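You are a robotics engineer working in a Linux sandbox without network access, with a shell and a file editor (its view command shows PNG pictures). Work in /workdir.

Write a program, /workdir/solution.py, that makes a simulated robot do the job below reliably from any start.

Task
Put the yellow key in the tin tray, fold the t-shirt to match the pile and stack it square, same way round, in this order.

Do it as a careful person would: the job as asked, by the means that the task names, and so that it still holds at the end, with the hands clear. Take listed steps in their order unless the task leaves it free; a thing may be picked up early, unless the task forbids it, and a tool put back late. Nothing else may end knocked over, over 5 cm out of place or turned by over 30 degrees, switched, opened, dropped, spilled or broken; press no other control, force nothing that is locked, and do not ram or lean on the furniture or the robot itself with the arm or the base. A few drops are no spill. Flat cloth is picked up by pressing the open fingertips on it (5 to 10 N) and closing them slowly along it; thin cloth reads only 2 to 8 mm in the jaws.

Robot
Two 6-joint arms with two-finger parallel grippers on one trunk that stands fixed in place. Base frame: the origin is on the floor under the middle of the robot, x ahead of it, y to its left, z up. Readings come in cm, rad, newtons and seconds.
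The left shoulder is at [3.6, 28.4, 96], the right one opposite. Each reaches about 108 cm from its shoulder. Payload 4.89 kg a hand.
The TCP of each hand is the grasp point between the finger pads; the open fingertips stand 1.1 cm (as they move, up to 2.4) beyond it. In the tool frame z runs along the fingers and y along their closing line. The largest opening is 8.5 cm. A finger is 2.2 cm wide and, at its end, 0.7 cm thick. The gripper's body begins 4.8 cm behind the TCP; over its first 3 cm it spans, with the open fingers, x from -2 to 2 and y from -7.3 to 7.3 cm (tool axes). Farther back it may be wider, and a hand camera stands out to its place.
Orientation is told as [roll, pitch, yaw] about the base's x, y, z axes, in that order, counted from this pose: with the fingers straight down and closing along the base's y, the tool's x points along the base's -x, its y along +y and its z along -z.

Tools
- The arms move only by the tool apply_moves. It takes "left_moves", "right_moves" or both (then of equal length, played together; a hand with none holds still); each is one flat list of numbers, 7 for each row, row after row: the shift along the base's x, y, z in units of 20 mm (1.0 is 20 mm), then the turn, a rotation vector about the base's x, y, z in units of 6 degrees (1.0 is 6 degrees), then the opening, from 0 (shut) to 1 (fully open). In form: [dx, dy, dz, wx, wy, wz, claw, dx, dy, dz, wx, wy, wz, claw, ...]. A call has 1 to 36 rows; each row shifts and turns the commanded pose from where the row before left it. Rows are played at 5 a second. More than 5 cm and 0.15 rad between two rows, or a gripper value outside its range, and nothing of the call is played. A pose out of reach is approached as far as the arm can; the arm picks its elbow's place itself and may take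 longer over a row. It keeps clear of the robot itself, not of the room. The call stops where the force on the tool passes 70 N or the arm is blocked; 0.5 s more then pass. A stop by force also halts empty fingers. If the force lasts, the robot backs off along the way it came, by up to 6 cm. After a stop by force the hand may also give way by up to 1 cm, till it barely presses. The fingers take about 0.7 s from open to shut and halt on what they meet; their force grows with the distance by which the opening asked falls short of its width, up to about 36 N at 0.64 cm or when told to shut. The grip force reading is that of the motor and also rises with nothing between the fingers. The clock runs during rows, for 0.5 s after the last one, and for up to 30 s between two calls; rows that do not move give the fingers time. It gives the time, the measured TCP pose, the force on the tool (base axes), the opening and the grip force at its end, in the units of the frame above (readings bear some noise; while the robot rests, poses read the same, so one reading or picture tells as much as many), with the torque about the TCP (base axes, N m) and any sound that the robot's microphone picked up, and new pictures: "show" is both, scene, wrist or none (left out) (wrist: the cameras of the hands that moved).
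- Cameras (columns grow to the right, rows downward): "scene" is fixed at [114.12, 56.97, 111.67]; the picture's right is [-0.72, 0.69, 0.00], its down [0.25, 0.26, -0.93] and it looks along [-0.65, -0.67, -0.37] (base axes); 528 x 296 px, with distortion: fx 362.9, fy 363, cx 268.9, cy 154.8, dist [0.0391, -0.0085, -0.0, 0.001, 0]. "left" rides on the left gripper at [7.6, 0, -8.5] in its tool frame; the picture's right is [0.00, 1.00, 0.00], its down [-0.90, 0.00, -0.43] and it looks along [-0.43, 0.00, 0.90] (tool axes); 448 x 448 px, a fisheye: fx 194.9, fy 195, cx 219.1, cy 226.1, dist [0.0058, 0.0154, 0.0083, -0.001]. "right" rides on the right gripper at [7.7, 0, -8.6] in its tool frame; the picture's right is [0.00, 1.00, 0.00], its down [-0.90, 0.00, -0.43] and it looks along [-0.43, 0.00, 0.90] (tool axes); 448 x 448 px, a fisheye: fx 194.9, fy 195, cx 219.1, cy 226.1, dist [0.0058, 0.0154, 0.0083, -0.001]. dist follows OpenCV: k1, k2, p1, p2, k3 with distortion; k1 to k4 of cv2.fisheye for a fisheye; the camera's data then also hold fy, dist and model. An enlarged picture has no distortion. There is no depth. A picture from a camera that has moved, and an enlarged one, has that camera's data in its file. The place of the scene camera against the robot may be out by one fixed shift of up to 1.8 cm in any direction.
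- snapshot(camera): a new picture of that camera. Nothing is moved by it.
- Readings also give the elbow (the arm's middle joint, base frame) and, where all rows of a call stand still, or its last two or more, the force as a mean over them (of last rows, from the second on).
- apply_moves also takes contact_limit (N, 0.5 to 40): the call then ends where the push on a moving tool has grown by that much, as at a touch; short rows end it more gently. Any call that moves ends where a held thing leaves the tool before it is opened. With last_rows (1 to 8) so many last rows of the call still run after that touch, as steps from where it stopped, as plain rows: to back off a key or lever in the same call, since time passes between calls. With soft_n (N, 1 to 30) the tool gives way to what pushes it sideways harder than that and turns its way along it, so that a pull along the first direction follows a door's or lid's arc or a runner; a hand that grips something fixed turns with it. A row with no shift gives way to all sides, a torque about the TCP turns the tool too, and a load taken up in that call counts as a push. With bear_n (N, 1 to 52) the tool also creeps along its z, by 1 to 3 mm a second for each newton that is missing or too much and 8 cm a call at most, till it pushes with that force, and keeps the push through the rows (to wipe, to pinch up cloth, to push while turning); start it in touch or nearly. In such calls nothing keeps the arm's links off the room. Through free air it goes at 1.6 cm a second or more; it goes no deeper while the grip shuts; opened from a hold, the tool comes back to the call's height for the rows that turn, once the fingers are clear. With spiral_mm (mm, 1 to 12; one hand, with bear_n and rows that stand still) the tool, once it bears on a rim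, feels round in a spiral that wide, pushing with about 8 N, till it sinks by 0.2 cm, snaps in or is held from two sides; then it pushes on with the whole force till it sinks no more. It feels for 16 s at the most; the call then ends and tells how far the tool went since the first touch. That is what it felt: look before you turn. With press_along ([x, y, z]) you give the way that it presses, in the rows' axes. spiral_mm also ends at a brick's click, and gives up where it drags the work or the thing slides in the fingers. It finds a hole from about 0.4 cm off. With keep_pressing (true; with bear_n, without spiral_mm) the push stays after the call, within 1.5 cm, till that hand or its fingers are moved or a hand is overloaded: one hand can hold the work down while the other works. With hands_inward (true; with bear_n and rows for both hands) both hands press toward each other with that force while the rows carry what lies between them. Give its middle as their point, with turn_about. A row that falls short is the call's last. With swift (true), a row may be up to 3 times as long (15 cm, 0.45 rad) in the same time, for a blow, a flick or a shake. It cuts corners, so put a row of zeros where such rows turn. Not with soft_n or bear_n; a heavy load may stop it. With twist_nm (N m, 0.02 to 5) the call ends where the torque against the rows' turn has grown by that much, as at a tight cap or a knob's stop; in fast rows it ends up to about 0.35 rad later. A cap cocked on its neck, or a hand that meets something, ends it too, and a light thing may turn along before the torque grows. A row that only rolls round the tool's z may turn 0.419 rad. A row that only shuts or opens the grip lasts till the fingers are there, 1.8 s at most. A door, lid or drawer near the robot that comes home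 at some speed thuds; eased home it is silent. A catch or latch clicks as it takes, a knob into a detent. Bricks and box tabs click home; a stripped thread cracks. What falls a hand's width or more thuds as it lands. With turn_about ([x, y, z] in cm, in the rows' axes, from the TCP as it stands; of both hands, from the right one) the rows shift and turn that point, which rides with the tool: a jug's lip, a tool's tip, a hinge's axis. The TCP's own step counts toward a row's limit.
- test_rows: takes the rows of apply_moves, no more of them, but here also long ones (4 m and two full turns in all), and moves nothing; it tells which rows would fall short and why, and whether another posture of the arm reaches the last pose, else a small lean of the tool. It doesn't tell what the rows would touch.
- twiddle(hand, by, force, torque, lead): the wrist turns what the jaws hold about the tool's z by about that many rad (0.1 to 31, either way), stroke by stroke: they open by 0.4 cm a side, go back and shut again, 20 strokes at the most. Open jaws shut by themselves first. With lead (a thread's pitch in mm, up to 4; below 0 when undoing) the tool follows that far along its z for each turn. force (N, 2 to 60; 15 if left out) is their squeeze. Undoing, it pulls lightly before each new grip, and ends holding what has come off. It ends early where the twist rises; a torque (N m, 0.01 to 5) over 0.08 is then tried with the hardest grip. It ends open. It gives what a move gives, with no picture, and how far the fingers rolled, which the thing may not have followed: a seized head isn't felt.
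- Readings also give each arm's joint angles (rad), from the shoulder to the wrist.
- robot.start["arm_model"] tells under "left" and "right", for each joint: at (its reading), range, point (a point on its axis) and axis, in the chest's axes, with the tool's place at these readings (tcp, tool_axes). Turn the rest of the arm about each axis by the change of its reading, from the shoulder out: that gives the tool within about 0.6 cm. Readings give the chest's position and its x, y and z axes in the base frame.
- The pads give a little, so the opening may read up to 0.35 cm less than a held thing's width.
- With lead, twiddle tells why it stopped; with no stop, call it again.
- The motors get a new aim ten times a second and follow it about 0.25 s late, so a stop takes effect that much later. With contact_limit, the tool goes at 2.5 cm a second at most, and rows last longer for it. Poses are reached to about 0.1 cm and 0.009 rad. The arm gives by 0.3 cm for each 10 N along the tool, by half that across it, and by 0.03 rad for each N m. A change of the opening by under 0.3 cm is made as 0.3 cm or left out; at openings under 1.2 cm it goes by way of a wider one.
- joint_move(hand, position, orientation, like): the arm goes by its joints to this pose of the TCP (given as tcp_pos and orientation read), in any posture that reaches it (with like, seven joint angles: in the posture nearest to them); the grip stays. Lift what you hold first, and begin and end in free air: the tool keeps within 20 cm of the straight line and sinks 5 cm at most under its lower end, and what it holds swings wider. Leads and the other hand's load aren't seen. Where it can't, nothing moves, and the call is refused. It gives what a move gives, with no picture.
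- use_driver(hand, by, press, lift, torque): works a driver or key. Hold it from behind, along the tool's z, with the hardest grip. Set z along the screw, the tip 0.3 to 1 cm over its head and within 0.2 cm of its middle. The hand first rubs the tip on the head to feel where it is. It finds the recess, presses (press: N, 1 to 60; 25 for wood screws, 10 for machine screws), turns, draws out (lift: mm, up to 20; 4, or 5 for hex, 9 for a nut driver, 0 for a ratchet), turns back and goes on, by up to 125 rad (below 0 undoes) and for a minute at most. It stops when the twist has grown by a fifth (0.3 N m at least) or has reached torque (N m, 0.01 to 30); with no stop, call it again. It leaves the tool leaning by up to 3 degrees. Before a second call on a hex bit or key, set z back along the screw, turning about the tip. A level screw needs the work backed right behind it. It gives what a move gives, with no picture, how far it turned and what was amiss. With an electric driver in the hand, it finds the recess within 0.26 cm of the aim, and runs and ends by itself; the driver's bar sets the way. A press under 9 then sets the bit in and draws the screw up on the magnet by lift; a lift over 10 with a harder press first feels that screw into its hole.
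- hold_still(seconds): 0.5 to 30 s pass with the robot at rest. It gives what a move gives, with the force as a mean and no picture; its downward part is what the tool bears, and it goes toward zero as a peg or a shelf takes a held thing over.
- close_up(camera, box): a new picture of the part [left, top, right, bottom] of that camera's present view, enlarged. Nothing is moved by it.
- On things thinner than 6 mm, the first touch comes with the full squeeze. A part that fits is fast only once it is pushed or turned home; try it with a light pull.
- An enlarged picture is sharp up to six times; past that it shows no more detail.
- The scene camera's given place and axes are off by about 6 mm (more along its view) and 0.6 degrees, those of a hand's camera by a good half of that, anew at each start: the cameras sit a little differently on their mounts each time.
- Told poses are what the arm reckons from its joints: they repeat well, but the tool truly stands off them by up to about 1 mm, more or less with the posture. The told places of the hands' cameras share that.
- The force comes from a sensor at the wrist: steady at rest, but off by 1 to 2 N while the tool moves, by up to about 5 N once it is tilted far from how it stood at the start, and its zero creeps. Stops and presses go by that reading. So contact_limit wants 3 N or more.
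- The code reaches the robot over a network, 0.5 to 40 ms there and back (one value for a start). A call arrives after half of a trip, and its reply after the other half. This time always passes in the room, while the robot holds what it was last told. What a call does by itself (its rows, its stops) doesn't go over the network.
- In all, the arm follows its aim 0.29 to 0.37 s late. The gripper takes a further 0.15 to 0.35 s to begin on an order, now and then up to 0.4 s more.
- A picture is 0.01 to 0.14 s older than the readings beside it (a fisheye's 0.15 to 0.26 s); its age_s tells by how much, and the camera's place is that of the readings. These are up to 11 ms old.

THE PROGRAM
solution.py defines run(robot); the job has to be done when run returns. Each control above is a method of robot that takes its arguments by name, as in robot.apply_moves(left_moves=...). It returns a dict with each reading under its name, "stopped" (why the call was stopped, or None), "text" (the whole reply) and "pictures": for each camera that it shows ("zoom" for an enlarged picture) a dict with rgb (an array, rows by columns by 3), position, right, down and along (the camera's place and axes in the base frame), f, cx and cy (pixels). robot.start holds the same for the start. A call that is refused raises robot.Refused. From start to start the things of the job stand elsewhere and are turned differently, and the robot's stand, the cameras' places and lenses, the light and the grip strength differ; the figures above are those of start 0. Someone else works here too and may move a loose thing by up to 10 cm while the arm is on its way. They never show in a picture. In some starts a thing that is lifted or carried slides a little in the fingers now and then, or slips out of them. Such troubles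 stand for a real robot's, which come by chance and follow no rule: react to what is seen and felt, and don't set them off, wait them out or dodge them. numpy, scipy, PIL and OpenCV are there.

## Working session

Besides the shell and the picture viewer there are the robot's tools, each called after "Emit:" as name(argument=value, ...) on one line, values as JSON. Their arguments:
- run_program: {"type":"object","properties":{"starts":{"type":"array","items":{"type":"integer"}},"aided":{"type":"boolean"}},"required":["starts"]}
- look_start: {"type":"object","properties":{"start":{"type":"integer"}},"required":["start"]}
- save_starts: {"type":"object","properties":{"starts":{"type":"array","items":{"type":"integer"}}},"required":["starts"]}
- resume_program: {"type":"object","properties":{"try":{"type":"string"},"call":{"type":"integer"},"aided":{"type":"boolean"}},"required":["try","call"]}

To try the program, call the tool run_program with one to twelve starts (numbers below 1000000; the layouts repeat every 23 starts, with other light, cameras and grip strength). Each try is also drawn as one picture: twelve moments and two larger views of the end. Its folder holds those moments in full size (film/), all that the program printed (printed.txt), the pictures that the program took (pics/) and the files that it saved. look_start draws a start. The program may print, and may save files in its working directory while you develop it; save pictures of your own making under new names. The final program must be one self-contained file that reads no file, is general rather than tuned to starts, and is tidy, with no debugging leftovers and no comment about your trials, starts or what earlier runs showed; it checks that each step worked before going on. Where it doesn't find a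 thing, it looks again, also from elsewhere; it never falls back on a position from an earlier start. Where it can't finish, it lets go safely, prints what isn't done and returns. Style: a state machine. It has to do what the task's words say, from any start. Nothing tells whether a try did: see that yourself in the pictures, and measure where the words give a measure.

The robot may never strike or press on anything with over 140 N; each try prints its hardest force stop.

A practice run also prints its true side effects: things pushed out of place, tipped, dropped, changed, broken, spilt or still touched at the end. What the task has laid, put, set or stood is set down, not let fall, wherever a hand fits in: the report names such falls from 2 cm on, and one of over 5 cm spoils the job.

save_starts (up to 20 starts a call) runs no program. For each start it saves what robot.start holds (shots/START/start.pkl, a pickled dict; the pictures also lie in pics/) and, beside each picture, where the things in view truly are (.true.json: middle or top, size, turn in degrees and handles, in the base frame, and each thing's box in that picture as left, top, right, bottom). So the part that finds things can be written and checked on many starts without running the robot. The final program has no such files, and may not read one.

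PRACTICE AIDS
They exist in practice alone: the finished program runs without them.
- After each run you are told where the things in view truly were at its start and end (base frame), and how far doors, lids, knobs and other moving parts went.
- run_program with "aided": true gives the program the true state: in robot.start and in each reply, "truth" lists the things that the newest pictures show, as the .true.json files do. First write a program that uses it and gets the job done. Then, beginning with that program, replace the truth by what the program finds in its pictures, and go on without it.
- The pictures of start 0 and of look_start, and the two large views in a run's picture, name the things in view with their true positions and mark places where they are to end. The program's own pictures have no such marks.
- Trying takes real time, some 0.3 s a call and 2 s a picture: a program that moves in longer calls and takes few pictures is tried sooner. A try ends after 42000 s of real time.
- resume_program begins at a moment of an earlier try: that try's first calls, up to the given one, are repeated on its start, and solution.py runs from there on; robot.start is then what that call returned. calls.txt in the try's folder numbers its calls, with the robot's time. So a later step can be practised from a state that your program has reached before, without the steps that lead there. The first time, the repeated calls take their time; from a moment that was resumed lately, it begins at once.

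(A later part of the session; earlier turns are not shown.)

```bash
cd /workdir; cat src/d_job.py
```

```text
# ---------------------------------------------------------------- the job

KEY_HEAD = -1.9         # from the middle of the key to the middle of its head
KEY_OPENING = 3.8       # of the fingers around the key's head
TRAY = np.array([5.5, 4.25])        # half its length and width
FOLDED = np.array([12.2, 10.7])     # half the length and width of a shirt on the pile
PILE_HEIGHT = 4.1
STRIP = 20.4            # width with the sides folded in; it spreads a little when it is turned over
RIGHT_CREASE = 10.0     # from the shirt's middle
TOLERANCE = 2.5         # of the stacked shirt's edges
PINCH = 3.6             # opening from which flat cloth is pinched
SCOOP = 5.0             # opening from which a folded edge is taken
SCOOP_STEP = 0.7        # how much higher the finger on the cloth stands than the one beside it
SCOOP_DRAW = 1.5        # how far that finger draws the top layer toward the edge
LEVER = 2.0             # how far past the fingertips held cloth keeps their direction
HEM_SHORT = 0.9         # the hem is laid this far short of the neck
HEM_INSET = 0.8         # and this far inside the right edge, so that it ends up hidden
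SKEW = {'left': 35, 'right': 0}     # turn of each hand against the packet's edge, which keeps the arms apart
HANG = 24.4             # height from which the packet's lower flap trails on the pile
TRAIL = -11.0           # how far past the pile's middle the hands trail it
LEAD = {'left': 0.8, 'right': 0.0}  # and how much farther each hand goes
RELEASE = 2.7           # opening with which the packet's edge is stroked flat
ATTEMPTS = 6            # for each step
SLEEVE_SPOTS = [(37.3, 26), (35.5, 25), (33.5, 23.8), (33, 22.5), (35, 21.8), (38, 23.5)]
HAND_CORNERS = np.array([(a * x, b * y, z) for a in (-1, 0, 1) for b in (-1, 1)
                         for x, y, z in ((1.1, 2.5, 0), (1.1, 2.7, 2), (1.1, 2.9, 3.7), (1.4, 4.4, 5), (2, 4.9, 7))])


def hold(yaw, swing, skew, bend):
    """Attitude of a hand on a cloth's side edge.

    The cloth leaves the edge downward, or swung to the left; the fingers point into it, skewed
    ahead, and bent out of its plane.
    """
    return rot(yaw) * rot(roll=swing) * rot(pitch=skew) * rot(roll=bend)


class Job:
    """A state machine: each state does one step, checks it and returns the next state."""

    def __init__(self, robot):
        self.arms = Arms(robot)
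        self.undone = ['put the key in the tray', 'fold the t-shirt', 'stack it square on the pile']
        self.misses = 0
        self.table = self.edge = None
        self.touched = np.inf
        self.key = self.tray = self.shirt = self.strip = self.packet = self.pile = None
        self.key_turn = self.right_edge = self.apart = self.taper = self.spots = self.stray = self.held = None
        self.repairs = 0

    # ---- shared moves

    def look(self, **places):
        """Hold hand cameras over places and take their pictures; after a miss, from elsewhere."""
        turn = 2.4 * self.misses
        aside = (self.misses > 0) * np.array([-5 * np.cos(turn), 7 * np.sin(turn), 0])
        goals = {h: Goal(place + aside + [9.5, 0, -9.4], rot(pitch=10), FULL_OPENING) for h, place in places.items()}
        return self.arms.travel(goals, show='wrist')['pictures']

    def around(self, picture, point, height, reach):
        frame = Frame(np.array([point[0], point[1], self.table + height]))
        return View(picture, frame, (-reach, reach), (-reach, reach))

    def park(self, hand):
        self.arms.move({hand: Goal(np.array([56, 48 if hand == 'left' else -32, self.table + 24]), rot())})

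    def pinch(self, hands, inward):
        """Press the open fingertips on the cloth and shut them along it; the inner finger stays put."""
        arms = self.arms
        if max(arms.touch(h, 4) for h in hands) > self.table + 1.1:
            raise Trouble('something is in the way of the fingers')
        slide = inward * PINCH / 2
        stops = [arms.shift(hands, -0.24 * UP)]
        stops += [arms.shift(hands, (0.07 * t - 0.24) * UP + (t - 0.2) * slide, PINCH * (1 - t)) for t in (0.25, 0.5, 0.75, 1)]
        stops += [arms.shift(hands, -0.17 * UP + slide)] * 3
        arms.move(*stops)
        self.check_grip(hands)

    def scoop(self, edges, yaws):
        """Take a folded right edge at these points: one finger pins the cloth, the other sweeps the edge up to it."""
        arms = self.arms

        def tilt(gap):
            return np.degrees(np.arcsin(SCOOP_STEP / (max(gap, 0.8) + 0.7)))

        goals = arms.lean({h: Goal(edges[h] + rot(yaws[h]).apply([0, 2.5, 0]), rot(yaws[h], roll=tilt(SCOOP))) for h in HANDS},
                          choices=level)
        jaws = {h: goals[h].attitude.apply([0, 1, 0]) for h in HANDS}
        spots = {h: edges[h] + (SCOOP / 2 - 0.8) * jaws[h] for h in HANDS}
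        for hand in HANDS:
            arms.move({hand: Goal(spots[hand] + 9 * UP, goals[hand].attitude, SCOOP)})
        arms.move({h: Goal(spots[h] + 2 * UP) for h in HANDS}, step=4)
        for hand in HANDS:
            arms.touch(hand, 4)
        pins = {h: arms.tip(h) + SCOOP / 2 * jaws[h] - 0.25 * UP for h in HANDS}

        def sweep(hand, gap, opening):
            roll = Rot.from_rotvec(np.cross(jaws[hand], UP) * (tilt(gap) - tilt(SCOOP)), degrees=True)
            longer = 0.0235 * ((SCOOP - 1.2) ** 2 - (gap - 1.2) ** 2)
            drawn = SCOOP_DRAW * (1 - gap / SCOOP) * (jaws[hand] - jaws[hand][2] * UP)
            tip = pins[hand] - drawn - max(gap, 0.6) / 2 * roll.apply(jaws[hand]) + longer * UP
            return Goal(tip, roll * goals[hand].attitude, opening)

        gaps = np.r_[SCOOP, np.linspace(SCOOP, 0, 7), 0, 0]
        arms.move(*[{h: sweep(h, gap, opening) for h in HANDS} for gap, opening in zip(gaps, gaps[1:])])
        self.check_grip(HANDS, 0.25)

    def check_grip(self, hands, thickness=0.1):
        if any(self.arms.gap(h) < thickness for h in hands):
            raise Trouble('the cloth is not in the fingers')

    def brush_off(self, hands, outward, clearance=-np.inf, opening=2.2):
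        """Let go of an edge and stroke it flat, the rear fingertip at least that far above where it was held."""
        arms, starts = self.arms, {}
        for hand in hands:
            attitude = arms.attitude(hand)
            rear = -np.sign(attitude.apply([0, 1, 0]) @ outward)
            corners = attitude.apply([(x, rear * (opening / 2 + y), 0) for x in (-1.1, 1.1) for y in (0, 0.7)])
            starts[hand] = arms.tip(hand) + max(0.1, clearance - corners[:, 2].min()) * UP
        print('rise', np.round([starts[h][2] - arms.tip(h)[2] for h in hands], 1))  # DEV
        arms.move(*[{h: Goal(starts[h] + d * outward, None, opening) for h in hands} for d in (0.15, 0.4, 0.8, 4.5)], step=2.5)
        arms.move(arms.shift(hands, 7 * UP - [2, 0, 0]))

    def let_go(self):
        """Set down whatever the hands hold, and lift them clear."""
        arms = self.arms
        holding = [h for h in HANDS if arms.opening[h] < 2 and arms.gap(h) > arms.opening[h] + 0.1]
        if holding:
            ahead = max(0, self.edge + 5 - min(arms.tip(h)[0] for h in holding))
            if ahead:
                arms.move(arms.shift(holding, [ahead, 0, 0]))
            depth = min(arms.tip(h)[2] for h in holding) - self.table - 1.5
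            if depth > 0.5:
                arms.move(arms.shift(holding, -depth * UP), step=1, contact_limit=4)
            arms.move(arms.shift(holding, 0 * UP, 3.4))
        low = [h for h in HANDS if arms.tip(h)[2] < arms.floor + 12]
        if low:
            arms.move(arms.shift(low, 12 * UP - [2, 0, 0]))

    # ---- the key

    def survey(self):
        z = self.arms.base['left'][2]
        pictures = self.look(left=np.array([68, 32, z + 22]), right=np.array([66, -16, z + 16]))
        height = table_height(pictures)
        self.shirt = find_shirt(pictures['left'], height)
        if self.shirt is None:
            raise Trouble('the shirt is not in view')
        self.table = self.arms.floor = (height + outline_height(pictures['left'], self.shirt)) / 2
        print('table', round(height, 1), round(self.table, 1))  # DEV
        self.edge = table_edge(pictures['left'], self.table)
        self.pile = find_pile(pictures['right'], self.table + PILE_HEIGHT - 0.8) or self.pile
        self.tray = find_tray(self.around(pictures['right'], (68, -16), 1.8, 30)) or self.tray
        if self.pile is None or self.tray is None:
            raise Trouble('the pile and the tray are not both in view')
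        key = find_key(self.around(pictures['right'], (68, -8), 1.2, 30))
        self.key = key or Frame((self.tray.origin + self.shirt.origin) / 2)
        return self.take_key if key else self.check_key

    def finger_room(self, key):
        """The room between the tray's wall and the open fingers around the head of a key."""
        def past_rim(points):
            uv = np.abs(self.tray.local(points.reshape(-1, 3))[:, :2]) - TRAY
            return np.linalg.norm(np.maximum(uv, 0), axis=1) + np.minimum(uv.max(1), 0)

        pads = past_rim(key.at(KEY_HEAD + np.array([[-1.1], [0], [1.1]]), np.array([-1, 1]) * (KEY_OPENING / 2 + 0.8)))
        return pads.min() if past_rim(self.key.at(KEY_HEAD, 0))[0] > 0 else -pads.max() - 0.6

    def free_key(self):
        """Press the shut fingers on the key's head and draw it away from the tray's wall."""
        arms, key = self.arms, self.key
        u, v = max(((2.2 * np.cos(a), 2.2 * np.sin(a)) for a in np.radians(range(0, 360, 30))),
                   key=lambda way: self.finger_room(key.moved(*way)))
        arms.move(*[{'right': Goal(key.at(KEY_HEAD, 0, w), None, 0)} for w in (4, 3, 2)], step=2)
        arms.touch('right')
        arms.move(arms.shift(['right'], -0.1 * UP), arms.shift(['right'], key.along(u, v, -0.1)), step=0.6)
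        arms.move(arms.shift(['right'], 5 * UP))
        return self.check_key

    def take_key(self):
        arms = self.arms
        for _ in range(4):
            yaw = (self.key.yaw + 90) % 180 - 90
            above = self.key.at(KEY_HEAD, 0, 6)
            picture = arms.move({'right': Goal(above, rot(yaw), KEY_OPENING)}, show='wrist')['pictures']['right']
            key = find_key(self.around(picture, above, 1.2, 17), self.key.yaw + np.arange(-60, 61, 12))
            if key is None:
                raise Trouble('the key is not where it was')
            self.key = key
            if np.linalg.norm(key.at(KEY_HEAD, 0, 6) - above) < 2:
                break
        head = self.key.at(KEY_HEAD, 0)
        if self.finger_room(self.key) < 0:
            return self.free_key
        yaw += (self.key.yaw - yaw + 90) % 180 - 90
        arms.move({'right': Goal(head + 3 * UP, rot(yaw))}, {'right': Goal(head + 1.8 * UP)}, step=3)
        ground = arms.touch('right', 6) + 0.25
        if ground > self.table + 1.5:
            arms.move(arms.shift(['right'], 3 * UP))
            return self.free_key
        arms.move(arms.shift(['right'], 0.6 * UP), arms.shift(['right'], 0.6 * UP, 1.3))
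        arms.move(arms.shift(['right'], 4.3 * UP))
        if not 1.5 < arms.gap('right') < 2.6:
            raise Trouble('the key is not in the fingers')
        self.touched = self.table = arms.floor = min(ground, self.touched)
        self.key_turn = self.key.yaw - yaw
        return self.put_key

    def carry_key(self, *goals, **options):
        reply = self.arms.move(*[{'right': goal} for goal in goals], **options)
        if self.arms.gap('right') < 1.5:
            raise Trouble('the key has slipped out of the fingers')
        return reply

    def put_key(self):
        arms = self.arms
        for _ in range(4):
            yaw = np.degrees(arms.attitude('right').as_euler('xyz')[2])
            yaw = min((self.tray.yaw + k for k in (-180, 0, 180) if abs(self.tray.yaw + k) < 115), key=lambda a: abs(a - yaw))
            above = Frame(np.array([*self.tray.origin[:2], self.table]), yaw).at(5.5, 0, 4.8)
            picture = self.carry_key(Goal(above, rot(yaw)), show='wrist')['pictures']['right']
            tray = find_tray(self.around(picture, self.tray.origin, 1.8, 19))
            if tray is None:
                raise Trouble('the tray is not where it was')
            old, self.tray = self.tray, tray
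            if np.linalg.norm((tray.origin - old.origin)[:2]) < 2:
                break
        yaw += (self.tray.yaw - yaw + 90) % 180 - 90
        spot = Frame(self.tray.origin, yaw + self.key_turn).at(KEY_HEAD, 0)
        self.carry_key(Goal(spot + 3 * UP, rot(yaw)), Goal(spot + 0.6 * UP), step=3)
        arms.touch('right')
        arms.move(arms.shift(['right'], 0 * UP, 3.4), arms.shift(['right'], 6 * UP))
        self.key = self.tray
        return self.check_key

    def check_key(self):
        """Look for the key and the tray from near by and at a slant, at which the tin does not glare."""
        middle = (self.tray.origin + self.key.origin) / 2
        picture = self.look(right=middle + [-13, 0, 25])['right']
        key, tray = find_key(self.around(picture, middle, 1.3, 27)), find_tray(self.around(picture, middle, 1.8, 27))
        self.key, self.tray = key or self.key, tray or self.tray
        if key is None or tray is None:
            raise Trouble('the key and the tray are not both in view')
        if np.any(np.abs(tray.local(key.at(np.array([-3.5, 3.5]), 0))[:, :2]) > TRAY + 0.1):
            return self.take_key
        self.undone = self.undone[-2:]
        return self.see_shirt

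    # ---- the sides

    def shirt_picture(self):
        x, y, _ = self.shirt.at(17, 0)
        return self.look(left=np.array([min(x, 82), y, self.table + 40]))['left']

    def shirt_view(self, picture):
        self.shirt.origin[2] = self.table
        return View(picture, self.shirt.moved(w=0.5), (-12, 62), (-38, 38))

    def place_shirt(self, outline):
        """Look at the shirt from above and place it anew by a part of its outline."""
        picture = self.shirt_picture()
        shirt, misses = fit_outline([self.shirt_view(picture)], outline, self.shirt)
        print('share', round(np.mean(misses < 1.5), 2))  # DEV
        if np.mean(misses < 1.5) < 0.7:
            self.shirt = find_shirt(picture, self.table) or self.shirt
            raise Trouble('the shirt is not where it was')
        self.shirt = shirt
        return self.shirt_view(picture)

    def see_shirt(self):
        self.park('right')
        self.place_shirt(OUTLINE)
        return self.fold_right

    def sleeve_grip(self, side):
        """A spot on a sleeve, and an attitude, if possible untwisted, in which the left hand gets there clear of the pile."""
        for twist, (u, v) in product((5, 30), np.roll(SLEEVE_SPOTS, -self.misses, axis=0)):
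            spot = self.shirt.at(u, side * v)
            for attitude in self.arms.reaching('left', spot, self.shirt.yaw, twist):
                corners = spot + attitude.apply(HAND_CORNERS)
                beside = np.any(np.abs(self.pile.local(corners)[:, :2]) > [12.6, 11.6], axis=1)
                if np.all(beside | (corners[:, 2] > self.table + PILE_HEIGHT)):
                    return spot, attitude
        raise Trouble('a sleeve is out of reach')

    def turn_in(self, side, spot, attitude, way, ahead, height):
        """Pinch a side of the shirt at a spot, and carry it that way inward and ahead over an arc."""
        arms, shirt = self.arms, self.shirt
        inward = shirt.along(0, -side)
        print('spot', shirt.local(spot).round(1), attitude.as_euler('xyz', degrees=True).round(), round(way, 1))  # DEV
        arms.move({'left': Goal(spot + 8 * UP, attitude, PINCH)}, {'left': Goal(spot + 1.8 * UP)})
        self.pinch(['left'], inward)
        start = arms.tip('left')
        turn = attitude.as_euler('xyz', degrees=True)[2] - shirt.yaw
        end = start + way * inward
        end[2] = self.table + (1.7 if side < 0 else 2.1)
        stops = []
        for angle in np.linspace(0, np.pi, 9)[1:]:
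            part = (1 - np.cos(angle)) / 2
            tip = start + (end - start) * part + shirt.along(ahead * part ** 3, 0, height * np.sin(angle))
            stops.append({'left': Goal(tip, rot(shirt.yaw + turn * (1 - part), 0, side * 42 * part), onward=4.5 * part * inward)})
        arms.travel(*stops, step=4)
        self.check_grip(['left'])
        self.brush_off(['left'], inward, 1.1)

    def fold_side(self, side, crease):
        """Turn one side in by its sleeve, so that the crease lies that far from the shirt's middle."""
        spot, attitude = self.sleeve_grip(side)
        self.turn_in(side, spot, attitude, 2 * (side * self.shirt.local(spot)[1] - PINCH / 2 - crease - 0.7), 1.5, 7.2)

    def find_stray(self, view, side):
        """The tip of a hem corner that has fallen back out past the crease and how far it sticks out, or None."""
        us = np.arange(3.0, 42)
        edge = view.sides(view.cloth_at(25, 0), us)[side > 0]
        past = side * (edge - np.polyval(np.polyfit(us[13:], edge[13:], 1), us))
        k = past[:11].argmax()
        print('past', round(past[k], 1), us[k])  # DEV
        return (view.frame.at(us[k], edge[k], -0.5), past[k]) if past[k] > 2.5 and self.repairs < 3 else None

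    def fold_corner(self, side):
        """Turn a stray hem corner back in."""
        tip, past = self.stray
        self.repairs += 1
        spot = tip + self.shirt.along(0, -1.2 * side)
        attitudes = self.arms.reaching('left', spot, self.shirt.yaw)
        if not attitudes:
            raise Trouble('a corner of the hem is out of reach')
        self.turn_in(side, spot, attitudes[0], past + 2, 3 - self.shirt.local(spot)[0], 3)

    def fold_right(self):
        self.fold_side(-1, RIGHT_CREASE)
        return self.see_half

    def see_half(self):
        view = self.place_shirt(OUTLINE[OUTLINE[:, 1] > -7])
        right, _ = view.sides(view.cloth_at(25, 0), [3, 12, 22, 32, 38, 42])
        print('right edge', right.round(1))  # DEV
        if right.min() < -24:
            return self.fold_right
        self.right_edge = -np.median(right)
        self.stray = self.find_stray(view, -1)
        return self.fold_right_corner if self.stray else self.fold_left

    def fold_right_corner(self):
        self.fold_corner(-1)
        return self.see_half

    def fold_left(self):
        self.fold_side(1, STRIP - np.clip(self.right_edge, RIGHT_CREASE - 1.2, RIGHT_CREASE + 0.7))
        return self.see_strip

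    def see_strip(self):
        picture = self.shirt_picture()
        view = self.shirt_view(picture)
        middle, length, width = rectangle(view, view.cloth_at(25, 0))
        if width > 26:
            return self.see_half
        self.shirt = middle.moved(-length / 2)
        view = self.shirt_view(picture)
        strip = view.cloth_at(25, 0)
        print('edges', *np.round(view.sides(strip, [3, 12, 22, 32, 38, 42]), 1))  # DEV
        self.stray = self.find_stray(view, 1)
        if self.stray:
            return self.fold_left_corner
        right, left = view.sides(strip, [4, 6, 40, 42])
        self.taper = np.mean((left - right)[2:] - (left - right)[:2])
        self.apart = min(np.mean((left - right)[:2]) / 2, 11.3) - 2.2
        vs = self.apart * np.array([1, -1])
        hem = view.ends(strip, vs)[0]
        self.strip = self.shirt.moved(hem.mean())
        self.spots = {h: self.shirt.at(u + 1.3, v) for h, u, v in zip(HANDS, hem, vs)}
        print('strip', self.strip.origin.round(1), round(self.strip.yaw, 1), round(self.taper, 1), round(self.apart, 1), np.round(list(self.spots.values()), 1).tolist())  # DEV
        return self.fold_hem

    def fold_left_corner(self):
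        self.fold_corner(1)
        return self.see_strip

    # ---- the hem

    def plan_drag(self):
        """Where the crease will lie once the strip is dragged within both arms' reach, clear of the left shoulder."""
        hem, tail = self.strip.at(2, 0), self.strip.at(38, 0)
        goal = np.array([max(31, self.edge - 18.5), 0, self.table])
        goal[1] = min(36.5, tail[1], hem[1] + (goal[0] - hem[0]) * np.tan(np.radians(self.strip.yaw)))
        goal[0] = max(goal[0], goal[1] - 1)
        for point in np.linspace(hem, goal, 12):
            tail = point + 36 * (tail - point) / np.linalg.norm(tail - point)
        return Frame(goal, np.degrees(np.arctan2(tail[1] - goal[1], tail[0] - goal[0]))).moved(21)

    def on_hem(self, frame, u, w, pitch, onward=0.0):
        return {h: Goal(frame.at(u, side * self.apart, w), rot(frame.yaw, pitch) * rot(-90 * side), onward=frame.along(onward, 0))
                for h, side in zip(HANDS, (1, -1))}

    def hem_arc(self, crease, angles):
        for angle in angles:
            radius = 20.2 - 2.2 * np.sin(np.radians(angle))
            u, w = radius * np.cos(np.radians(angle)), 2.2 + (radius - 2.2) * np.sin(np.radians(angle))
            yield self.on_hem(crease, u, w, np.interp(angle, [0, 160], [-25, 20]), np.interp(angle, [0, 90], [4.5, 0]))

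    def find_crease(self, pictures, planned):
        """With the hem held up: where the crease has to lie for the hem to meet the collar, or None."""
        views = [View(pictures[h], planned.moved(w=0.4), (8, 40), (-22, 22)) for h in HANDS]
        with suppress(Trouble):
            pieces = [view.cloth_at(15, 0) for view in views]
            far = np.median([view.ends(piece, np.median(view.uv(piece)[:, 1]) + np.linspace(-6, 6, 9))[1]
                             for view, piece in zip(views, pieces)])
            us = np.linspace(11, far - 4, 8)
            middle = (views[0].sides(pieces[0], us)[1] + views[1].sides(pieces[1], us)[0]) / 2
            collar, misses = fit_outline(views, COLLAR, planned.moved(far - 48.8, middle.mean()))
            neck = planned.local(collar.at(NECK, 0))[0] if np.mean(misses < 0.6) > 0.7 else far - 0.4
            turn = np.clip(np.degrees(np.arctan(np.polyfit(us, middle, 1)[0])), -6, 6)
            print('far', round(far, 1), 'middle', middle[[0, -1]].round(1), 'neck', round(neck, 1), 'share', round(np.mean(misses < 0.6), 2))  # DEV
            return planned.moved(neck, middle[-1], turn=turn).moved(-HEM_SHORT - 22.7)
        return None

    def fold_hem(self):
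        arms, strip, spots = self.arms, self.strip, self.spots
        planned = self.plan_drag()
        attitudes = {h: arms.reaching(h, spots[h], strip.yaw + turn)[:1] for h, turn in zip(HANDS, (-90, 90))}
        if not all(attitudes.values()):
            raise Trouble('the hem is out of reach')
        arms.move(*[{h: Goal(spots[h] + strip.along(0, side * v, w), attitudes[h][0], PINCH) for h, side in zip(HANDS, (1, -1))}
                    for v, w in ((4, 11), (0, 6), (0, 1.5))])
        self.pinch(HANDS, strip.along(1, 0))
        lifted = {h: Goal(spots[h] + strip.along(1, 0, 3), attitudes[h][0]) for h in HANDS}
        drag = [lifted, self.on_hem(planned, -21, 6, 10), *self.hem_arc(planned, (135, 110, 85))]
        for way in (drag, self.hem_arc(planned, [72])):
            pictures = arms.travel(*way, step=4, show='wrist')['pictures']
            self.check_grip(HANDS)
            crease = self.find_crease(pictures, planned)
            if crease:
                break
        crease = crease or planned
        aside = np.clip(HEM_INSET - self.taper / 2, -0.6, 0.4)
        arms.travel(*self.hem_arc(crease.moved(0, aside), (60, 40, 20, 0)), step=4)
        self.brush_off(HANDS, crease.along(1, 0), 0.45)
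        self.packet = crease.moved(11.6)
        return self.see_packet

    # ---- the pile

    def see_packet(self):
        self.pile.origin[2] = self.table + PILE_HEIGHT - 0.8
        pictures = self.look(left=self.packet.at(-2, 0, 30), right=self.pile.at(-4, 0, 30))
        for _ in range(2):
            view = View(pictures['right'], self.pile, (-22, 22), (-22, 22))
            self.pile, _, _ = rectangle(view, view.cloth_at(0, 0))
            view = View(pictures['left'], self.packet.moved(w=0.8), (-22, 22), (-22, 22))
            self.packet, length, width = rectangle(view, view.cloth_at(0, 0))
            self.packet.origin[2] = self.table
        print('packet', self.packet, np.round([length, width], 1), 'pile', self.pile)  # DEV
        if length > 30 or width > 28:
            raise Trouble('the shirt is not folded to the size of the pile')
        us = np.array([2.0, 19.6]) - length / 2
        vs = view.sides(view.cloth_at(0, 0), np.maximum(us, 2.5 - length / 2))[0]
        self.spots = {h: view.frame.at(u, v, -0.8) for h, u, v in zip(HANDS, us, vs)}
        self.undone = self.undone[-1:]
        return self.stack

    def trail_end(self, pile):
        """How far to the right the left hand can carry its corner over the pile."""
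        for v in np.arange(TRAIL - 1, -3, 0.25):
            goal = self.arms.lean({'left': self.on_edge(pile, dict.fromkeys(HANDS, v), HANG)['left']})['left']
            if self.arms.spare('left', goal.tip, goal.attitude) > 0.2:
                return v
        raise Trouble('the pile is out of reach')

    def on_edge(self, frame, vs, w, swing=0, bend=0, onward=0.0):
        return {h: Goal(frame.at(self.held[h][0], vs[h], w), hold(frame.yaw, swing, SKEW[h], bend), onward=frame.along(0, onward))
                for h in HANDS}

    def over_pile(self, pile, limits, v, w, swing=0, *rest):
        """A stop that brings the packet's edge to v, allowing for the cloth in each hand and for its lean."""
        caught = {h: np.clip(6 * self.arms.gap(h) - 1.85, 1.4, 4) for h in HANDS}
        vs = {h: v - np.interp(swing, [-90, 0], [caught[h], LEAD[h]]) for h in HANDS}
        plain = self.on_edge(pile, {h: max(vs[h], limits[h]) for h in HANDS}, w, swing, *rest)
        for hand, goal in self.arms.lean(plain).items():
            vs[hand] -= LEVER * (fingers(goal.attitude) - fingers(plain[hand].attitude)) @ pile.along(0, 1)
        return self.on_edge(pile, {h: max(vs[h], limits[h]) for h in HANDS}, w, swing, *rest)

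    def stack(self):
        """Hang the packet by its right edge, trail its lower side over the pile and lay the rest back on it."""
        arms, packet, pile = self.arms, self.packet, self.pile.moved(0.8, 0.1, 0.8)
        self.scoop(self.spots, {h: packet.yaw - SKEW[h] for h in HANDS})
        self.held = {h: packet.local(arms.tip(h)) for h in HANDS}
        edge = np.mean([self.held[h][1] for h in HANDS])
        pile = pile.moved(-np.clip((self.trail_end(pile) - TRAIL) / 4, 0, 1.6))
        reached = self.trail_end(pile)
        limits = {'left': reached, 'right': reached - 2.5}
        height = HANG + np.clip(reached - TRAIL, 0, 2.5)
        print('held', np.round(list(self.held.values()), 1).tolist(), 'R', round(self.right_edge, 1), 'start', round(reached, 1), 'height', round(height, 1), 'end 8.4')  # DEV
        lift = ((0.8, 4, 75, -52), (3.6, 11, 45, -30), (6.8, 19, 20, -12), (8, height + 4, 0, 0))
        arms.travel(*[self.on_edge(packet, dict.fromkeys(HANDS, edge + v), *rest) for v, *rest in lift], step=3)
        self.check_grip(HANDS)
        trail = np.r_[max(reached, TRAIL) + np.array([28, 20, 13, 6]), TRAIL, TRAIL]
        arms.travel(*[self.over_pile(pile, limits, v, height) for v in trail], step=3)
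        lay = ((-10.6, 20, 0, 0, 0), (-6.8, 14.5, -12, 2, 0), (-0.3, 9, -30, 10, 1), (6.1, 4.7, -60, 33, 3), (FOLDED[1], 1.6, -90, 55, 5))
        arms.travel(*[self.over_pile(pile, limits, *stop) for stop in lay], step=2.5)
        print('laid', [pile.local(arms.tip(h))[1].round(1) for h in HANDS], [arms.gap(h) for h in HANDS])  # DEV
        self.brush_off(HANDS, pile.along(0, 1.2), opening=RELEASE)
        self.park('left')
        return self.see_stack

    def see_stack(self):
        """The print must show in the middle of the pile, and no cloth may lie far past the pile's edges."""
        picture = self.look(right=self.pile.at(-4, 0, 30))['right']
        view = View(picture, self.pile.moved(w=2.8), (-22, 22), (-22, 22))
        cloth = view.cloth_at(0, 0)
        motif = morph(cloth, cv2.MORPH_ERODE, 3) & view.pale
        if motif.sum() * view.cell ** 2 < 5:
            raise Trouble('the shirt does not lie front up')
        offset = view.uv(motif)[:, 1].mean()
        outline = np.percentile(view.uv(cloth), [0.5, 99.5], axis=0)
        print('offset', round(offset, 1), 'outline', outline.T.round(1).tolist())  # DEV
        if abs(offset) > TOLERANCE or np.any(np.abs(outline) > FOLDED + TOLERANCE):
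            raise Trouble('the shirt does not lie square on the pile')
        self.undone = []
        return None


def run(robot):
    job = Job(robot)
    after_miss = {job.take_key: job.check_key, job.free_key: job.check_key, job.put_key: job.check_key,
                  job.fold_right: job.see_half, job.fold_right_corner: job.see_half,
                  job.fold_left: job.see_strip, job.fold_left_corner: job.see_strip,
                  job.fold_hem: job.see_strip, job.stack: job.see_packet}
    visits = Counter()
    state, failed = job.survey, None
    while state and job.misses < ATTEMPTS and visits[state] < 2 * ATTEMPTS:
        visits[state] += 1
        print('STATE', state.__name__, job.arms.now['time'])  # DEV
        try:
            following = state()
            if state == failed:
                job.misses = 0
        except (Trouble, robot.Refused, ValueError, IndexError) as trouble:
            print(f'{state.__name__}: {trouble}')
            print('TROUBLE', repr(trouble))  # DEV
            job.misses += 1
            failed, following = state, after_miss.get(state, state)
            with suppress(Trouble, robot.Refused):
                job.let_go()
        state = following
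    if job.undone:
        print('Not done:', ', '.join(job.undone))
```

```bash
cd /workdir; cat src/c_move.py
```

```text
# ---------------------------------------------------------------- moving

FINGER = 2.35           # from the TCP to the fingertips
FULL_OPENING = 8.5
TILTS = Rot.from_rotvec([(a, b, 0) for a in range(-56, 57, 4) for b in range(-56, 57, 4)], degrees=True)


@dataclass
class Goal:
    """Where a hand's fingertips go. None keeps the attitude or opening; onward is reach to keep in hand."""
    tip: np.ndarray
    attitude: Rot = None
    opening: float = None
    onward: np.ndarray = 0.0


def fingers(attitude):
    return attitude.apply(-UP)


def tilted(attitude):
    """Attitudes that lean from this one to all sides."""
    return TILTS * attitude


def level(attitude, twist=30):
    """Attitudes near this one that keep the fingertips' heights as they are, the plainest first."""
    turn, pitch = np.mgrid[-twist:twist + 1:5, -40:41:2].reshape(2, -1)
    order = np.argsort(2 * turn ** 2 + pitch ** 2)
    return Rot.from_euler('z', turn[order, None], degrees=True) * attitude * Rot.from_euler('y', pitch[order, None], degrees=True)


class Arms:
    """Both arms: their readings, and moves that stay within reach and apart from each other."""

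    def __init__(self, robot):
        self.robot = robot
        self.now = dict(robot.start)
        self.opening = {h: min(self.gap(h), FULL_OPENING) for h in HANDS}
        self.base = {h: np.add(self.now['chest position'], self.now['arm_model'][h]['point'][0]) for h in HANDS}
        self.floor = 0.0

    def attitude(self, hand):
        return Rot.from_euler('xyz', self.now[hand + '_orientation'])

    def tip(self, hand):
        return self.now[hand + '_tcp_pos'] + FINGER * fingers(self.attitude(hand))

    def gap(self, hand):
        return self.now[hand + '_finger_gap']

    def links(self, hand, tip, attitudes):
        """For each attitude: the reach to spare, the camera's height, and balls that cover the arm."""
        side = 1 if hand == 'left' else -1
        base, z = self.base[hand], fingers(attitudes)
        palm, wrist = tip - 10.4 * z, tip - 26.55 * z
        camera = palm + attitudes.apply([-9, 0, 0])
        x, y, _ = (wrist - base).T
        heading = np.arctan2(y, x) + side * np.arcsin(13.4 / np.maximum(np.hypot(x, y), 14))
        ahead = np.c_[np.cos(heading), np.sin(heading), 0 * x]
        across = np.cross(UP, ahead)
        link = np.cross(z, across)
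        link /= np.linalg.norm(link, axis=1, keepdims=True)
        knuckle = wrist - 10 * link
        forearm = knuckle + side * 12.7 * across
        out, up = np.sum((knuckle - base) * ahead, 1), knuckle[:, 2] - base[2]
        span = np.hypot(out, up)
        rise = np.arctan2(up, out) + np.arccos(np.clip((span ** 2 + 42.5 ** 2 - 39.2 ** 2) / (85 * span), -1, 1))
        elbow = base + 42.5 * (np.cos(rise)[:, None] * ahead + np.sin(rise)[:, None] * UP)
        shoulder = base - side * 13.6 * across
        parts = [(palm, wrist - 3.2 * z, 4.0, 6), (camera, camera, 1.5, 1), (wrist, knuckle - 3 * link, 4.1, 4),
                 (knuckle, forearm, 4.3, 4), (forearm, forearm + 0.2 * (elbow - forearm), 5.4, 2),
                 (forearm + 0.35 * (elbow - forearm), elbow, 7.8, 6), (shoulder, shoulder + 0.5 * (elbow - base), 7.8, 5)]
        centres = np.concatenate([np.linspace(a, b, n, axis=1) for a, b, _, n in parts], axis=1)
        radii = np.concatenate([[radius] * n for _, _, radius, n in parts])
        return np.minimum(81.7 - span, span - 16.5), camera[:, 2], centres, radii

    def spare(self, hand, tip, attitude):
        return self.links(hand, tip, Rot.concatenate([attitude]))[0][0]

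    def lean(self, goals, margin=1.5, choices=tilted):
        """Tilt the hands as little as it takes to reach their goals and to keep apart."""
        options = {}
        for hand, goal in goals.items():
            attitudes = choices(goal.attitude)
            reach, camera, centres, radii = self.links(hand, goal.tip + goal.onward, attitudes)
            cost = (np.degrees((attitudes * goal.attitude.inv()).magnitude()) ** 2 + 1e4 * np.maximum(0, 0.7 - reach)
                    + 3e3 * np.maximum(0, self.floor + 3 - camera))
            keep = np.argsort(cost)[np.r_[:30, 30:330:6]]
            options[hand] = attitudes[keep], cost[keep], centres[keep]
        best = dict.fromkeys(goals, 0)
        if len(goals) == 2:
            (_, cost_l, balls_l), (_, cost_r, balls_r) = options['left'], options['right']
            apart = cdist(np.vstack(balls_l), np.vstack(balls_r)).reshape(len(cost_l), len(radii), len(cost_r), -1)
            apart = ((apart - radii).min(3) - radii[:, None]).min(1)
            cost = cost_l[:, None] + cost_r + 3e3 * np.maximum(0, margin - apart)
            best = dict(zip(HANDS, np.unravel_index(cost.argmin(), cost.shape)))
        return {h: replace(goal, attitude=options[h][0][int(best[h])]) for h, goal in goals.items()}

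    def reaching(self, hand, tip, yaw, twist=30):
        """The attitudes that reach a point with both fingertips at one height, the plainest first."""
        attitudes = level(rot(yaw), twist)
        return [attitudes[int(k)] for k in np.flatnonzero(self.links(hand, tip, attitudes)[0] > 0.6)]

    def rows(self, stops, step):
        """The rows that lead through stops, each a goal for one or both hands."""
        state = {h: Goal(self.tip(h), self.attitude(h), self.opening[h]) for h in stops[0]}
        rows = {h: [] for h in state}
        for stop in stops:
            legs = {}
            for hand, goal in stop.items():
                old = state[hand]
                new = state[hand] = Goal(goal.tip, old.attitude if goal.attitude is None else goal.attitude,
                                         old.opening if goal.opening is None else goal.opening)
                shift = new.tip - old.tip - FINGER * (fingers(new.attitude) - fingers(old.attitude))
                legs[hand] = shift, (new.attitude * old.attitude.inv()).as_rotvec(degrees=True), old.opening, new.opening
            count = int(np.ceil(max(max(np.linalg.norm(shift) / step, np.linalg.norm(turn) / 8.3, 1)
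                                    for shift, turn, _, _ in legs.values())))
            for hand, (shift, turn, first, last) in legs.items():
                rows[hand] += [[*shift / count / 2, *turn / count / 6, opening / FULL_OPENING]
                               for opening in np.linspace(first, last, count + 1)[1:]]
        return {h: np.array(rows[h]) for h in rows}

    def move(self, *stops, step=4.8, **options):
        """Go through stops in rows of up to step cm. Before a picture the arms get time to settle."""
        rows = self.rows(stops + stops[-1:] * 3 * ('show' in options), step)
        for first in range(0, max(map(len, rows.values())), 36):
            batch = {h: rows[h][first:first + 36] for h in rows}
            reply = self.robot.apply_moves(**{h + '_moves': batch[h].ravel().tolist() for h in batch}, **options)
            self.now.update(reply)
            self.opening.update({h: batch[h][-1, 6] * FULL_OPENING for h in batch})
            if reply['stopped']:
                break
        if 'contact_limit' not in options and any(np.linalg.norm(self.tip(h) - stops[-1][h].tip) > 3 for h in rows):
            raise Trouble('a hand did not get where it was sent')
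        return reply

    def travel(self, *stops, **options):
        """Move with the hands tilted as needed, the farther apart if the robot finds the way too tight.

        A stop at which the arms would still meet is left out.
        """
        for margin in (1.5, 3.5, 6.0):
            leaning = [self.lean(stop, margin) for stop in stops]
            rows = self.rows(leaning, 12)
            if len(rows) == 1 or 'other arm' not in self.robot.test_rows(
                    **{h + '_moves': rows[h][:36].ravel().tolist() for h in rows})['text']:
                break
        try:
            return self.move(*leaning, **options)
        except Trouble:
            hand = next(iter(rows))
            passed = 1 + np.argmin([np.linalg.norm(stop[hand].tip - self.tip(hand)) for stop in stops])
            if 'other arm' not in self.now['text'] or passed == len(stops):
                raise
            return self.travel(*stops[passed:], **options)

    def shift(self, hands, offset, opening=None):
        """A stop at which hands stand shifted from where they are now."""
        return {h: Goal(self.tip(h) + offset, None, opening) for h in hands}

    def touch(self, hand, depth=3.0):
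        """Lower a hand until it touches something; the height of its lower fingertip."""
        if not self.move(self.shift([hand], -depth * UP), step=0.5, contact_limit=3.5)['stopped']:
            raise Trouble('the fingers found nothing to touch')
        across, jaws = np.abs(self.attitude(hand).as_matrix()[2, :2])
        return self.tip(hand)[2] - 1.1 * across - (self.gap(hand) / 2 + 0.7) * jaws
```

```bash
cd /workdir; cat src/b_see.py; ls dev; ls runs | tail -20; cat dev/variants.py; cat dev/setvar.py
```

```text
# ---------------------------------------------------------------- seeing

# Left half of a t-shirt's outline, from the middle of the hem to the middle of the neck.
HALF_OUTLINE = np.array([(0, 0), (0, 18.2), (29.5, 18.2), (28, 22), (38.4, 27.6), (45.3, 15.3),
                         (50, 5.8), (48.7, 3.2), (48.3, 0)])
NECK = 48.3


def outline_points():
    points = [a + (b - a) * t for a, b in zip(HALF_OUTLINE, HALF_OUTLINE[1:])
              for t in np.linspace(0, 1, int(np.linalg.norm(b - a)) + 1, endpoint=False)]
    return np.vstack([points, np.multiply(points, [1, -1])])


OUTLINE = outline_points()
COLLAR = OUTLINE[(np.abs(OUTLINE[:, 1]) < 9.5) & (OUTLINE[:, 0] > 40)]


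def disc(radius):
    return cv2.getStructuringElement(cv2.MORPH_ELLIPSE, (2 * radius + 1, 2 * radius + 1))


def morph(mask, operation, radius):
    return cv2.morphologyEx(mask.astype(np.uint8), operation, disc(max(1, round(radius)))) > 0


class View:
    """A hand camera's picture, redrawn as seen from straight above a frame's plane."""

    def __init__(self, picture, frame, us, vs, cell=0.2):
        self.frame, self.cell = frame, cell
        self.u, self.v = np.meshgrid(np.arange(*us, cell), np.arange(*vs, cell), indexing='ij')
        ray = frame.at(self.u, self.v) - picture['position']
        x, y, z = (ray @ picture[axis] for axis in ('right', 'down', 'along'))
        off_axis = np.hypot(x, y) + 1e-9
        angle = np.arctan2(off_axis, z)
        bent = angle * np.polyval([*picture['dist'][::-1], 1], angle ** 2) / off_axis
        column = (picture['f'] * x * bent + picture['cx']).astype(np.float32)
        row = (picture['fy'] * y * bent + picture['cy']).astype(np.float32)
        rgb = cv2.GaussianBlur(picture['rgb'].astype(np.float32), (0, 0), 0.6)
        rgb = cv2.remap(rgb, column, row, cv2.INTER_LINEAR) / self.white(picture['rgb'])
        r, g, b = np.moveaxis(rgb + 0.01, -1, 0)
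        self.grey = (r + g + b) / 3
        self.dark = r < 0.27
        self.red = (r - g > 0.25 * r) & (r - g > 1.6 * (g - b)) & ~self.dark
        self.yellow = np.clip(((g - b) / g - 0.04) / 0.2, 0, 1) * ((g - b > 1.1 * (r - g)) & (r > 0.95 * g) & ~self.dark)
        self.pale = (np.ptp(rgb, axis=-1) < 0.2 * self.grey) & (self.grey > 0.4)

    @staticmethod
    def white(rgb):
        """The colour that the white table top has in this picture."""
        pixels = rgb[::3, ::3].reshape(-1, 3).astype(float)
        low = pixels.min(1)
        return np.median(pixels[low > 0.8 * np.percentile(low, 97)], axis=0)

    def uv(self, mask):
        return np.c_[self.u[mask], self.v[mask]]

    def index(self, uv):
        return ((uv - [self.u[0, 0], self.v[0, 0]]) / self.cell).T

    def blobs(self, mask, smallest, largest=np.inf):
        """Connected parts of a mask with an area between those bounds, the largest first."""
        count, labels, stats, _ = cv2.connectedComponentsWithStats(mask.astype(np.uint8))
        areas = stats[:, cv2.CC_STAT_AREA] * self.cell ** 2
        return [labels == k for k in np.argsort(-areas) if k and smallest <= areas[k] <= largest]

    def cloth(self, smallest=150, bridge=0.6):
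        """Pieces of red cloth, their prints filled in, cut apart where they join more narrowly than bridge."""
        solid = morph(ndimage.binary_fill_holes(self.red), cv2.MORPH_OPEN, bridge / 2 / self.cell)
        return self.blobs(solid, smallest)

    def cloth_at(self, u, v):
        """The piece of cloth that lies nearest to a point."""
        pieces = self.cloth()
        if not pieces:
            raise Trouble('no cloth is in view')
        return min(pieces, key=lambda piece: np.linalg.norm(self.uv(piece) - [u, v], axis=1).min())

    def box(self, mask):
        """The tightest rectangle: a frame in its middle along its length, its length and width."""
        (u, v), (a, b), turn = cv2.minAreaRect(self.uv(mask).astype(np.float32))
        turn = (turn + (90 if a < b else 0) + 90) % 180 - 90
        return self.frame.moved(u, v, turn=turn), max(a, b), min(a, b)

    def search(self, score, turns, reach):
        """The frame at which a pattern scores best, and that score.

        score(mean, u, v, turn) rates every place at once: u and v are the pattern's own axes, and
        mean(image, part) is an image's mean over a part of the pattern.
        """
        def mean(image, part):
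            return cv2.filter2D(image.astype(np.float32), -1, (part / part.sum()).astype(np.float32),
                                borderType=cv2.BORDER_CONSTANT)

        def best(turn):
            u, v, _ = np.moveaxis(Frame(UP, -turn).along(*grid), -1, 0)
            scores = score(mean, u, v, turn)
            k = np.unravel_index(scores.argmax(), scores.shape)
            return scores[k], self.u[k], self.v[k], turn

        steps = round(reach / self.cell)
        grid = np.mgrid[-steps:steps + 1, -steps:steps + 1] * self.cell
        rough = max(map(best, turns))[3]
        value, u, v, turn = max(map(best, rough + np.linspace(-0.5, 0.5, 5) * (turns[1] - turns[0])))
        return self.frame.moved(u, v, turn=turn), value

    def sides(self, mask, u):
        """Right and left edge of a mask at each u."""
        rows = np.clip(np.round((np.atleast_1d(u) - self.u[0, 0]) / self.cell).astype(int), 0, len(mask) - 1)
        return self.spans(mask[rows], self.v[0])

    def ends(self, mask, v):
        """Near and far edge of a mask at each v."""
        columns = np.round((np.atleast_1d(v) - self.v[0, 0]) / self.cell).astype(int)
        return self.spans(mask.T[columns], self.u[:, 0])

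    def spans(self, lines, places):
        if not lines.any(1).all():
            raise Trouble('the cloth is not where it should be')
        return places[lines.argmax(1)] - self.cell / 2, places[::-1][lines[:, ::-1].argmax(1)] + self.cell / 2


def table_view(picture, height):
    return View(picture, Frame(np.array([0, 0, height])), (36, 128), (-58, 84), 0.3)


def table_height(pictures):
    """The level at which both hand cameras see the flat cloth in the same place."""
    def agreement(height):
        a, b = (View(pictures[h], Frame(np.array([0, 0, height])), (45, 115), (-10, 70), 0.7) for h in HANDS)
        return (a.red & b.red).sum() / (1 + ((a.red | b.red) & ~a.dark & ~b.dark).sum())
    rough = max(np.arange(60.0, 90.0, 2.0), key=agreement)
    return max(rough + np.arange(-1.5, 1.6, 0.3), key=agreement)


def table_top(view):
    """Mask of the table top, with all that lies on it."""
    parts = view.blobs(morph(view.pale, cv2.MORPH_OPEN, 0.5 / view.cell), 250)
    if not parts:
        raise Trouble('the table is not in view')
    hull = cv2.convexHull(np.argwhere(parts[0])[:, ::-1].astype(np.int32))
    return cv2.fillConvexPoly(np.zeros(view.red.shape, np.uint8), hull, 1) > 0


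def table_edge(picture, height):
    """How far ahead the table begins."""
    view = table_view(picture, height)
    solid = morph(morph(view.pale & (view.grey > 0.55) | view.red & (view.grey > 0.35), cv2.MORPH_CLOSE, 2), cv2.MORPH_OPEN, 4)
    near = np.abs(view.v[0] - picture['position'][1]) < 25
    return view.u[np.argmax(solid[:, near].mean(1) > 0.7), 0]


def fit_outline(views, model, guess):
    """Lay points of the shirt's outline on the edges of the cloth: the frame, and by how much each point misses."""
    frame = views[0].frame
    rim = np.zeros(views[0].red.shape, bool)
    for view in views:
        cloth = ndimage.binary_fill_holes(view.red)
        rim |= morph(cloth, cv2.MORPH_GRADIENT, 1) & ~morph(view.dark, cv2.MORPH_DILATE, 0.5 / view.cell)
    distance = ndimage.distance_transform_edt(~rim) * views[0].cell
    distance = ndimage.gaussian_filter(distance, 1.0)
    middle = model.mean(0)

    def placed(q):
        return frame.moved(q[0], q[1], turn=q[2]).moved(*-middle)

    def misses(q):
        uv = frame.local(placed(q).at(*model.T))[:, :2]
        return ndimage.map_coordinates(distance, views[0].index(uv), order=1, mode='nearest')

    q = np.array([*frame.local(guess.at(*middle))[:2], guess.yaw - frame.yaw])
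    for slack in (2.0, 0.4):
        q = q + least_squares(lambda step: misses(q + step - 1), np.ones(3), loss='cauchy', f_scale=slack,
                              diff_step=0.03, max_nfev=25).x - 1
    return placed(q), misses(q)


def find_shirt(picture, height):
    """The flat shirt's frame, in the middle of its hem, or None."""
    view = table_view(picture, height + 0.2)
    view.red &= table_top(view)
    for piece in view.cloth(900, 9)[:1]:
        middle = view.frame.at(*view.uv(piece).mean(0))
        fits = [fit_outline([view], OUTLINE, Frame(middle, yaw).moved(-25.5)) for yaw in (-25, 0, 25)]
        frame, misses = min(fits, key=lambda fit: np.median(fit[1]))
        if np.median(misses) < 1.2:
            return frame
    return None


def outline_height(picture, shirt):
    """The level at which the flat shirt's outline has its right size."""
    return min(shirt.origin[2] + np.arange(-2.4, 2.5, 0.4),
               key=lambda height: np.minimum(fit_outline([table_view(picture, height)], OUTLINE, shirt)[1], 1.5).mean())


def rectangle(view, mask):
    """A folded piece near the middle of a view: a frame in its middle, its length and its width."""
    uv = view.uv(mask)
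    us = np.linspace(*np.percentile(uv[:, 0], [17, 80]), 15)
    right, left = view.sides(mask, us)
    slope, offset = np.polyfit(us, (right + left) / 2, 1)
    frame = view.frame.moved(0, offset, turn=np.degrees(np.arctan(slope)))
    u = frame.local(view.frame.at(*uv.T))[:, 0]
    near, far = np.percentile(u, [0.3, 99.7])
    return frame.moved((near + far) / 2), far - near, np.percentile(left - right, 80)


def find_pile(picture, height):
    """A rough frame in the middle of the pile's top, or None."""
    view = table_view(picture, height)
    view.red &= table_top(view)
    for piece in view.cloth(300, 9):
        frame, length, width = view.box(piece)
        if length < 34 and piece.sum() * view.cell ** 2 > 0.75 * length * width:
            return Frame(frame.origin, (frame.yaw + 45) % 90 - 45)
    return None


def find_key(view, turns=range(0, 360, 12)):
    """A frame in the middle of the key, with u from its head to its blade, or None."""
    ground = ndimage.median_filter(view.grey[::3, ::3], round(1.2 / view.cell) | 1)
    ground = cv2.resize(ground, view.grey.shape[::-1])
    marked = np.maximum(view.yellow, np.clip(np.abs(view.grey / ground - 1) / 0.15, 0, 0.7))

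    def score(mean, u, v, turn):
        butt = (np.abs(u + 3.5) < 0.4) & (np.abs(v) < 0.7)
        collar = (np.abs(u - 0.1) < 0.4) & (np.abs(v) < 0.8)
        blade = (np.abs(u - 2.1) < 1.6) & (np.abs(v) < 0.4)
        around = (np.abs(u) < 5.2) & (np.abs(v) < 2.2) & ((np.abs(u) > 4.3) | (np.abs(v) > np.where(u > 1, 0.9, 1.4)))
        head = np.sqrt(np.maximum(0, mean(view.yellow, butt) * mean(view.yellow, collar)))
        return head * (0.4 + 0.6 * mean(marked, blade)) - mean(view.yellow, around)

    frame, value = view.search(score, turns, 5.8)
    return frame if value > 0.4 else None


def find_tray(view):
    """A frame in the middle of the tray's rim, along its length, or None."""
    shade = ndimage.gaussian_filter(np.log(view.grey + 0.1), 0.1 / view.cell)
    du, dv = np.array(np.gradient(shade)) / view.cell
    bare = ~morph(view.red, cv2.MORPH_DILATE, 0.5 / view.cell)

    def score(mean, u, v, turn):
        c, s = np.cos(np.radians(turn)), np.sin(np.radians(turn))
        lengthwise, crosswise = np.abs(du * c + dv * s), np.abs(dv * c - du * s)
        ends, sides = (np.clip((a - b) / 0.6, 0, 1) * bare for a, b in ((lengthwise, crosswise), (crosswise, lengthwise)))
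        walls = [mean(ends, (np.abs(u - k * 5.2) < 0.45) & (np.abs(v) < 3.6)) for k in (-1, 1)]
        walls += [mean(sides, (np.abs(v - k * 3.95) < 0.45) & (np.abs(u) < 4.8)) for k in (-1, 1)]
        return np.prod(np.maximum(walls, 0), axis=0) ** 0.25

    frame, value = view.search(score, np.arange(-90, 90, 8), 7.2)
    return frame if value > 0.3 else None

brief.py
corner.py
e1.py
e2.py
e3.py
e4.py
e5.py
e6.py
env.py
exp.py
fitcol.py
grip.py
halves.py
held.py
keyflip.py
last.py
lib.py
lib2.py
measure.py
mock.py
mock2.py
packets.py
plan1.py
reach.py
res.py
seq.py
setvar.py
side.py
sides.py
sl.py
slant.py
spy.py
stage.py
stray.py
strip.py
sum.sh
t93.py
t_height.py
t_key.py
t_see.py
t_see2.py
t_share.py
table.py
variants.py
x1.py
x2.py
x3.py
x4.py
x5.py
031_start34
031_start36
031_start38
031_start40
031_start41
031_start45
031_start47
031_start93
032_start30
032_start31
032_start33
032_start34
032_start40
032_start41
032_start43
032_start44
032_start51
032_start59
032_start60
032_start93
_K = {0: 52.24, 1: 58.86, 2: 58.89, 3: 64.94, 4: 52.18, 5: 51.52, 6: 71.66, 7: 62.47, 8: 54.27, 9: 56.26, 10: 52.04, 11: 58.61, 12: 55.62, 13: 59.6, 14: 54.5, 15: 52.9, 16: 70.47, 17: 59.05, 18: 69.14, 19: 63.41, 20: 51.1, 21: 57.36, 22: 54.62}
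VARIANTS = {_K[s]: v for ss, v in [] for s in ss}
import sys
s=open('/workdir/dev/variants.py').read()
open('/workdir/dev/variants.py','w').write(s[:s.index('VARIANTS')]+"VARIANTS = {_K[s]: v for ss, v in "+sys.argv[1]+" for s in ss}\n")
```

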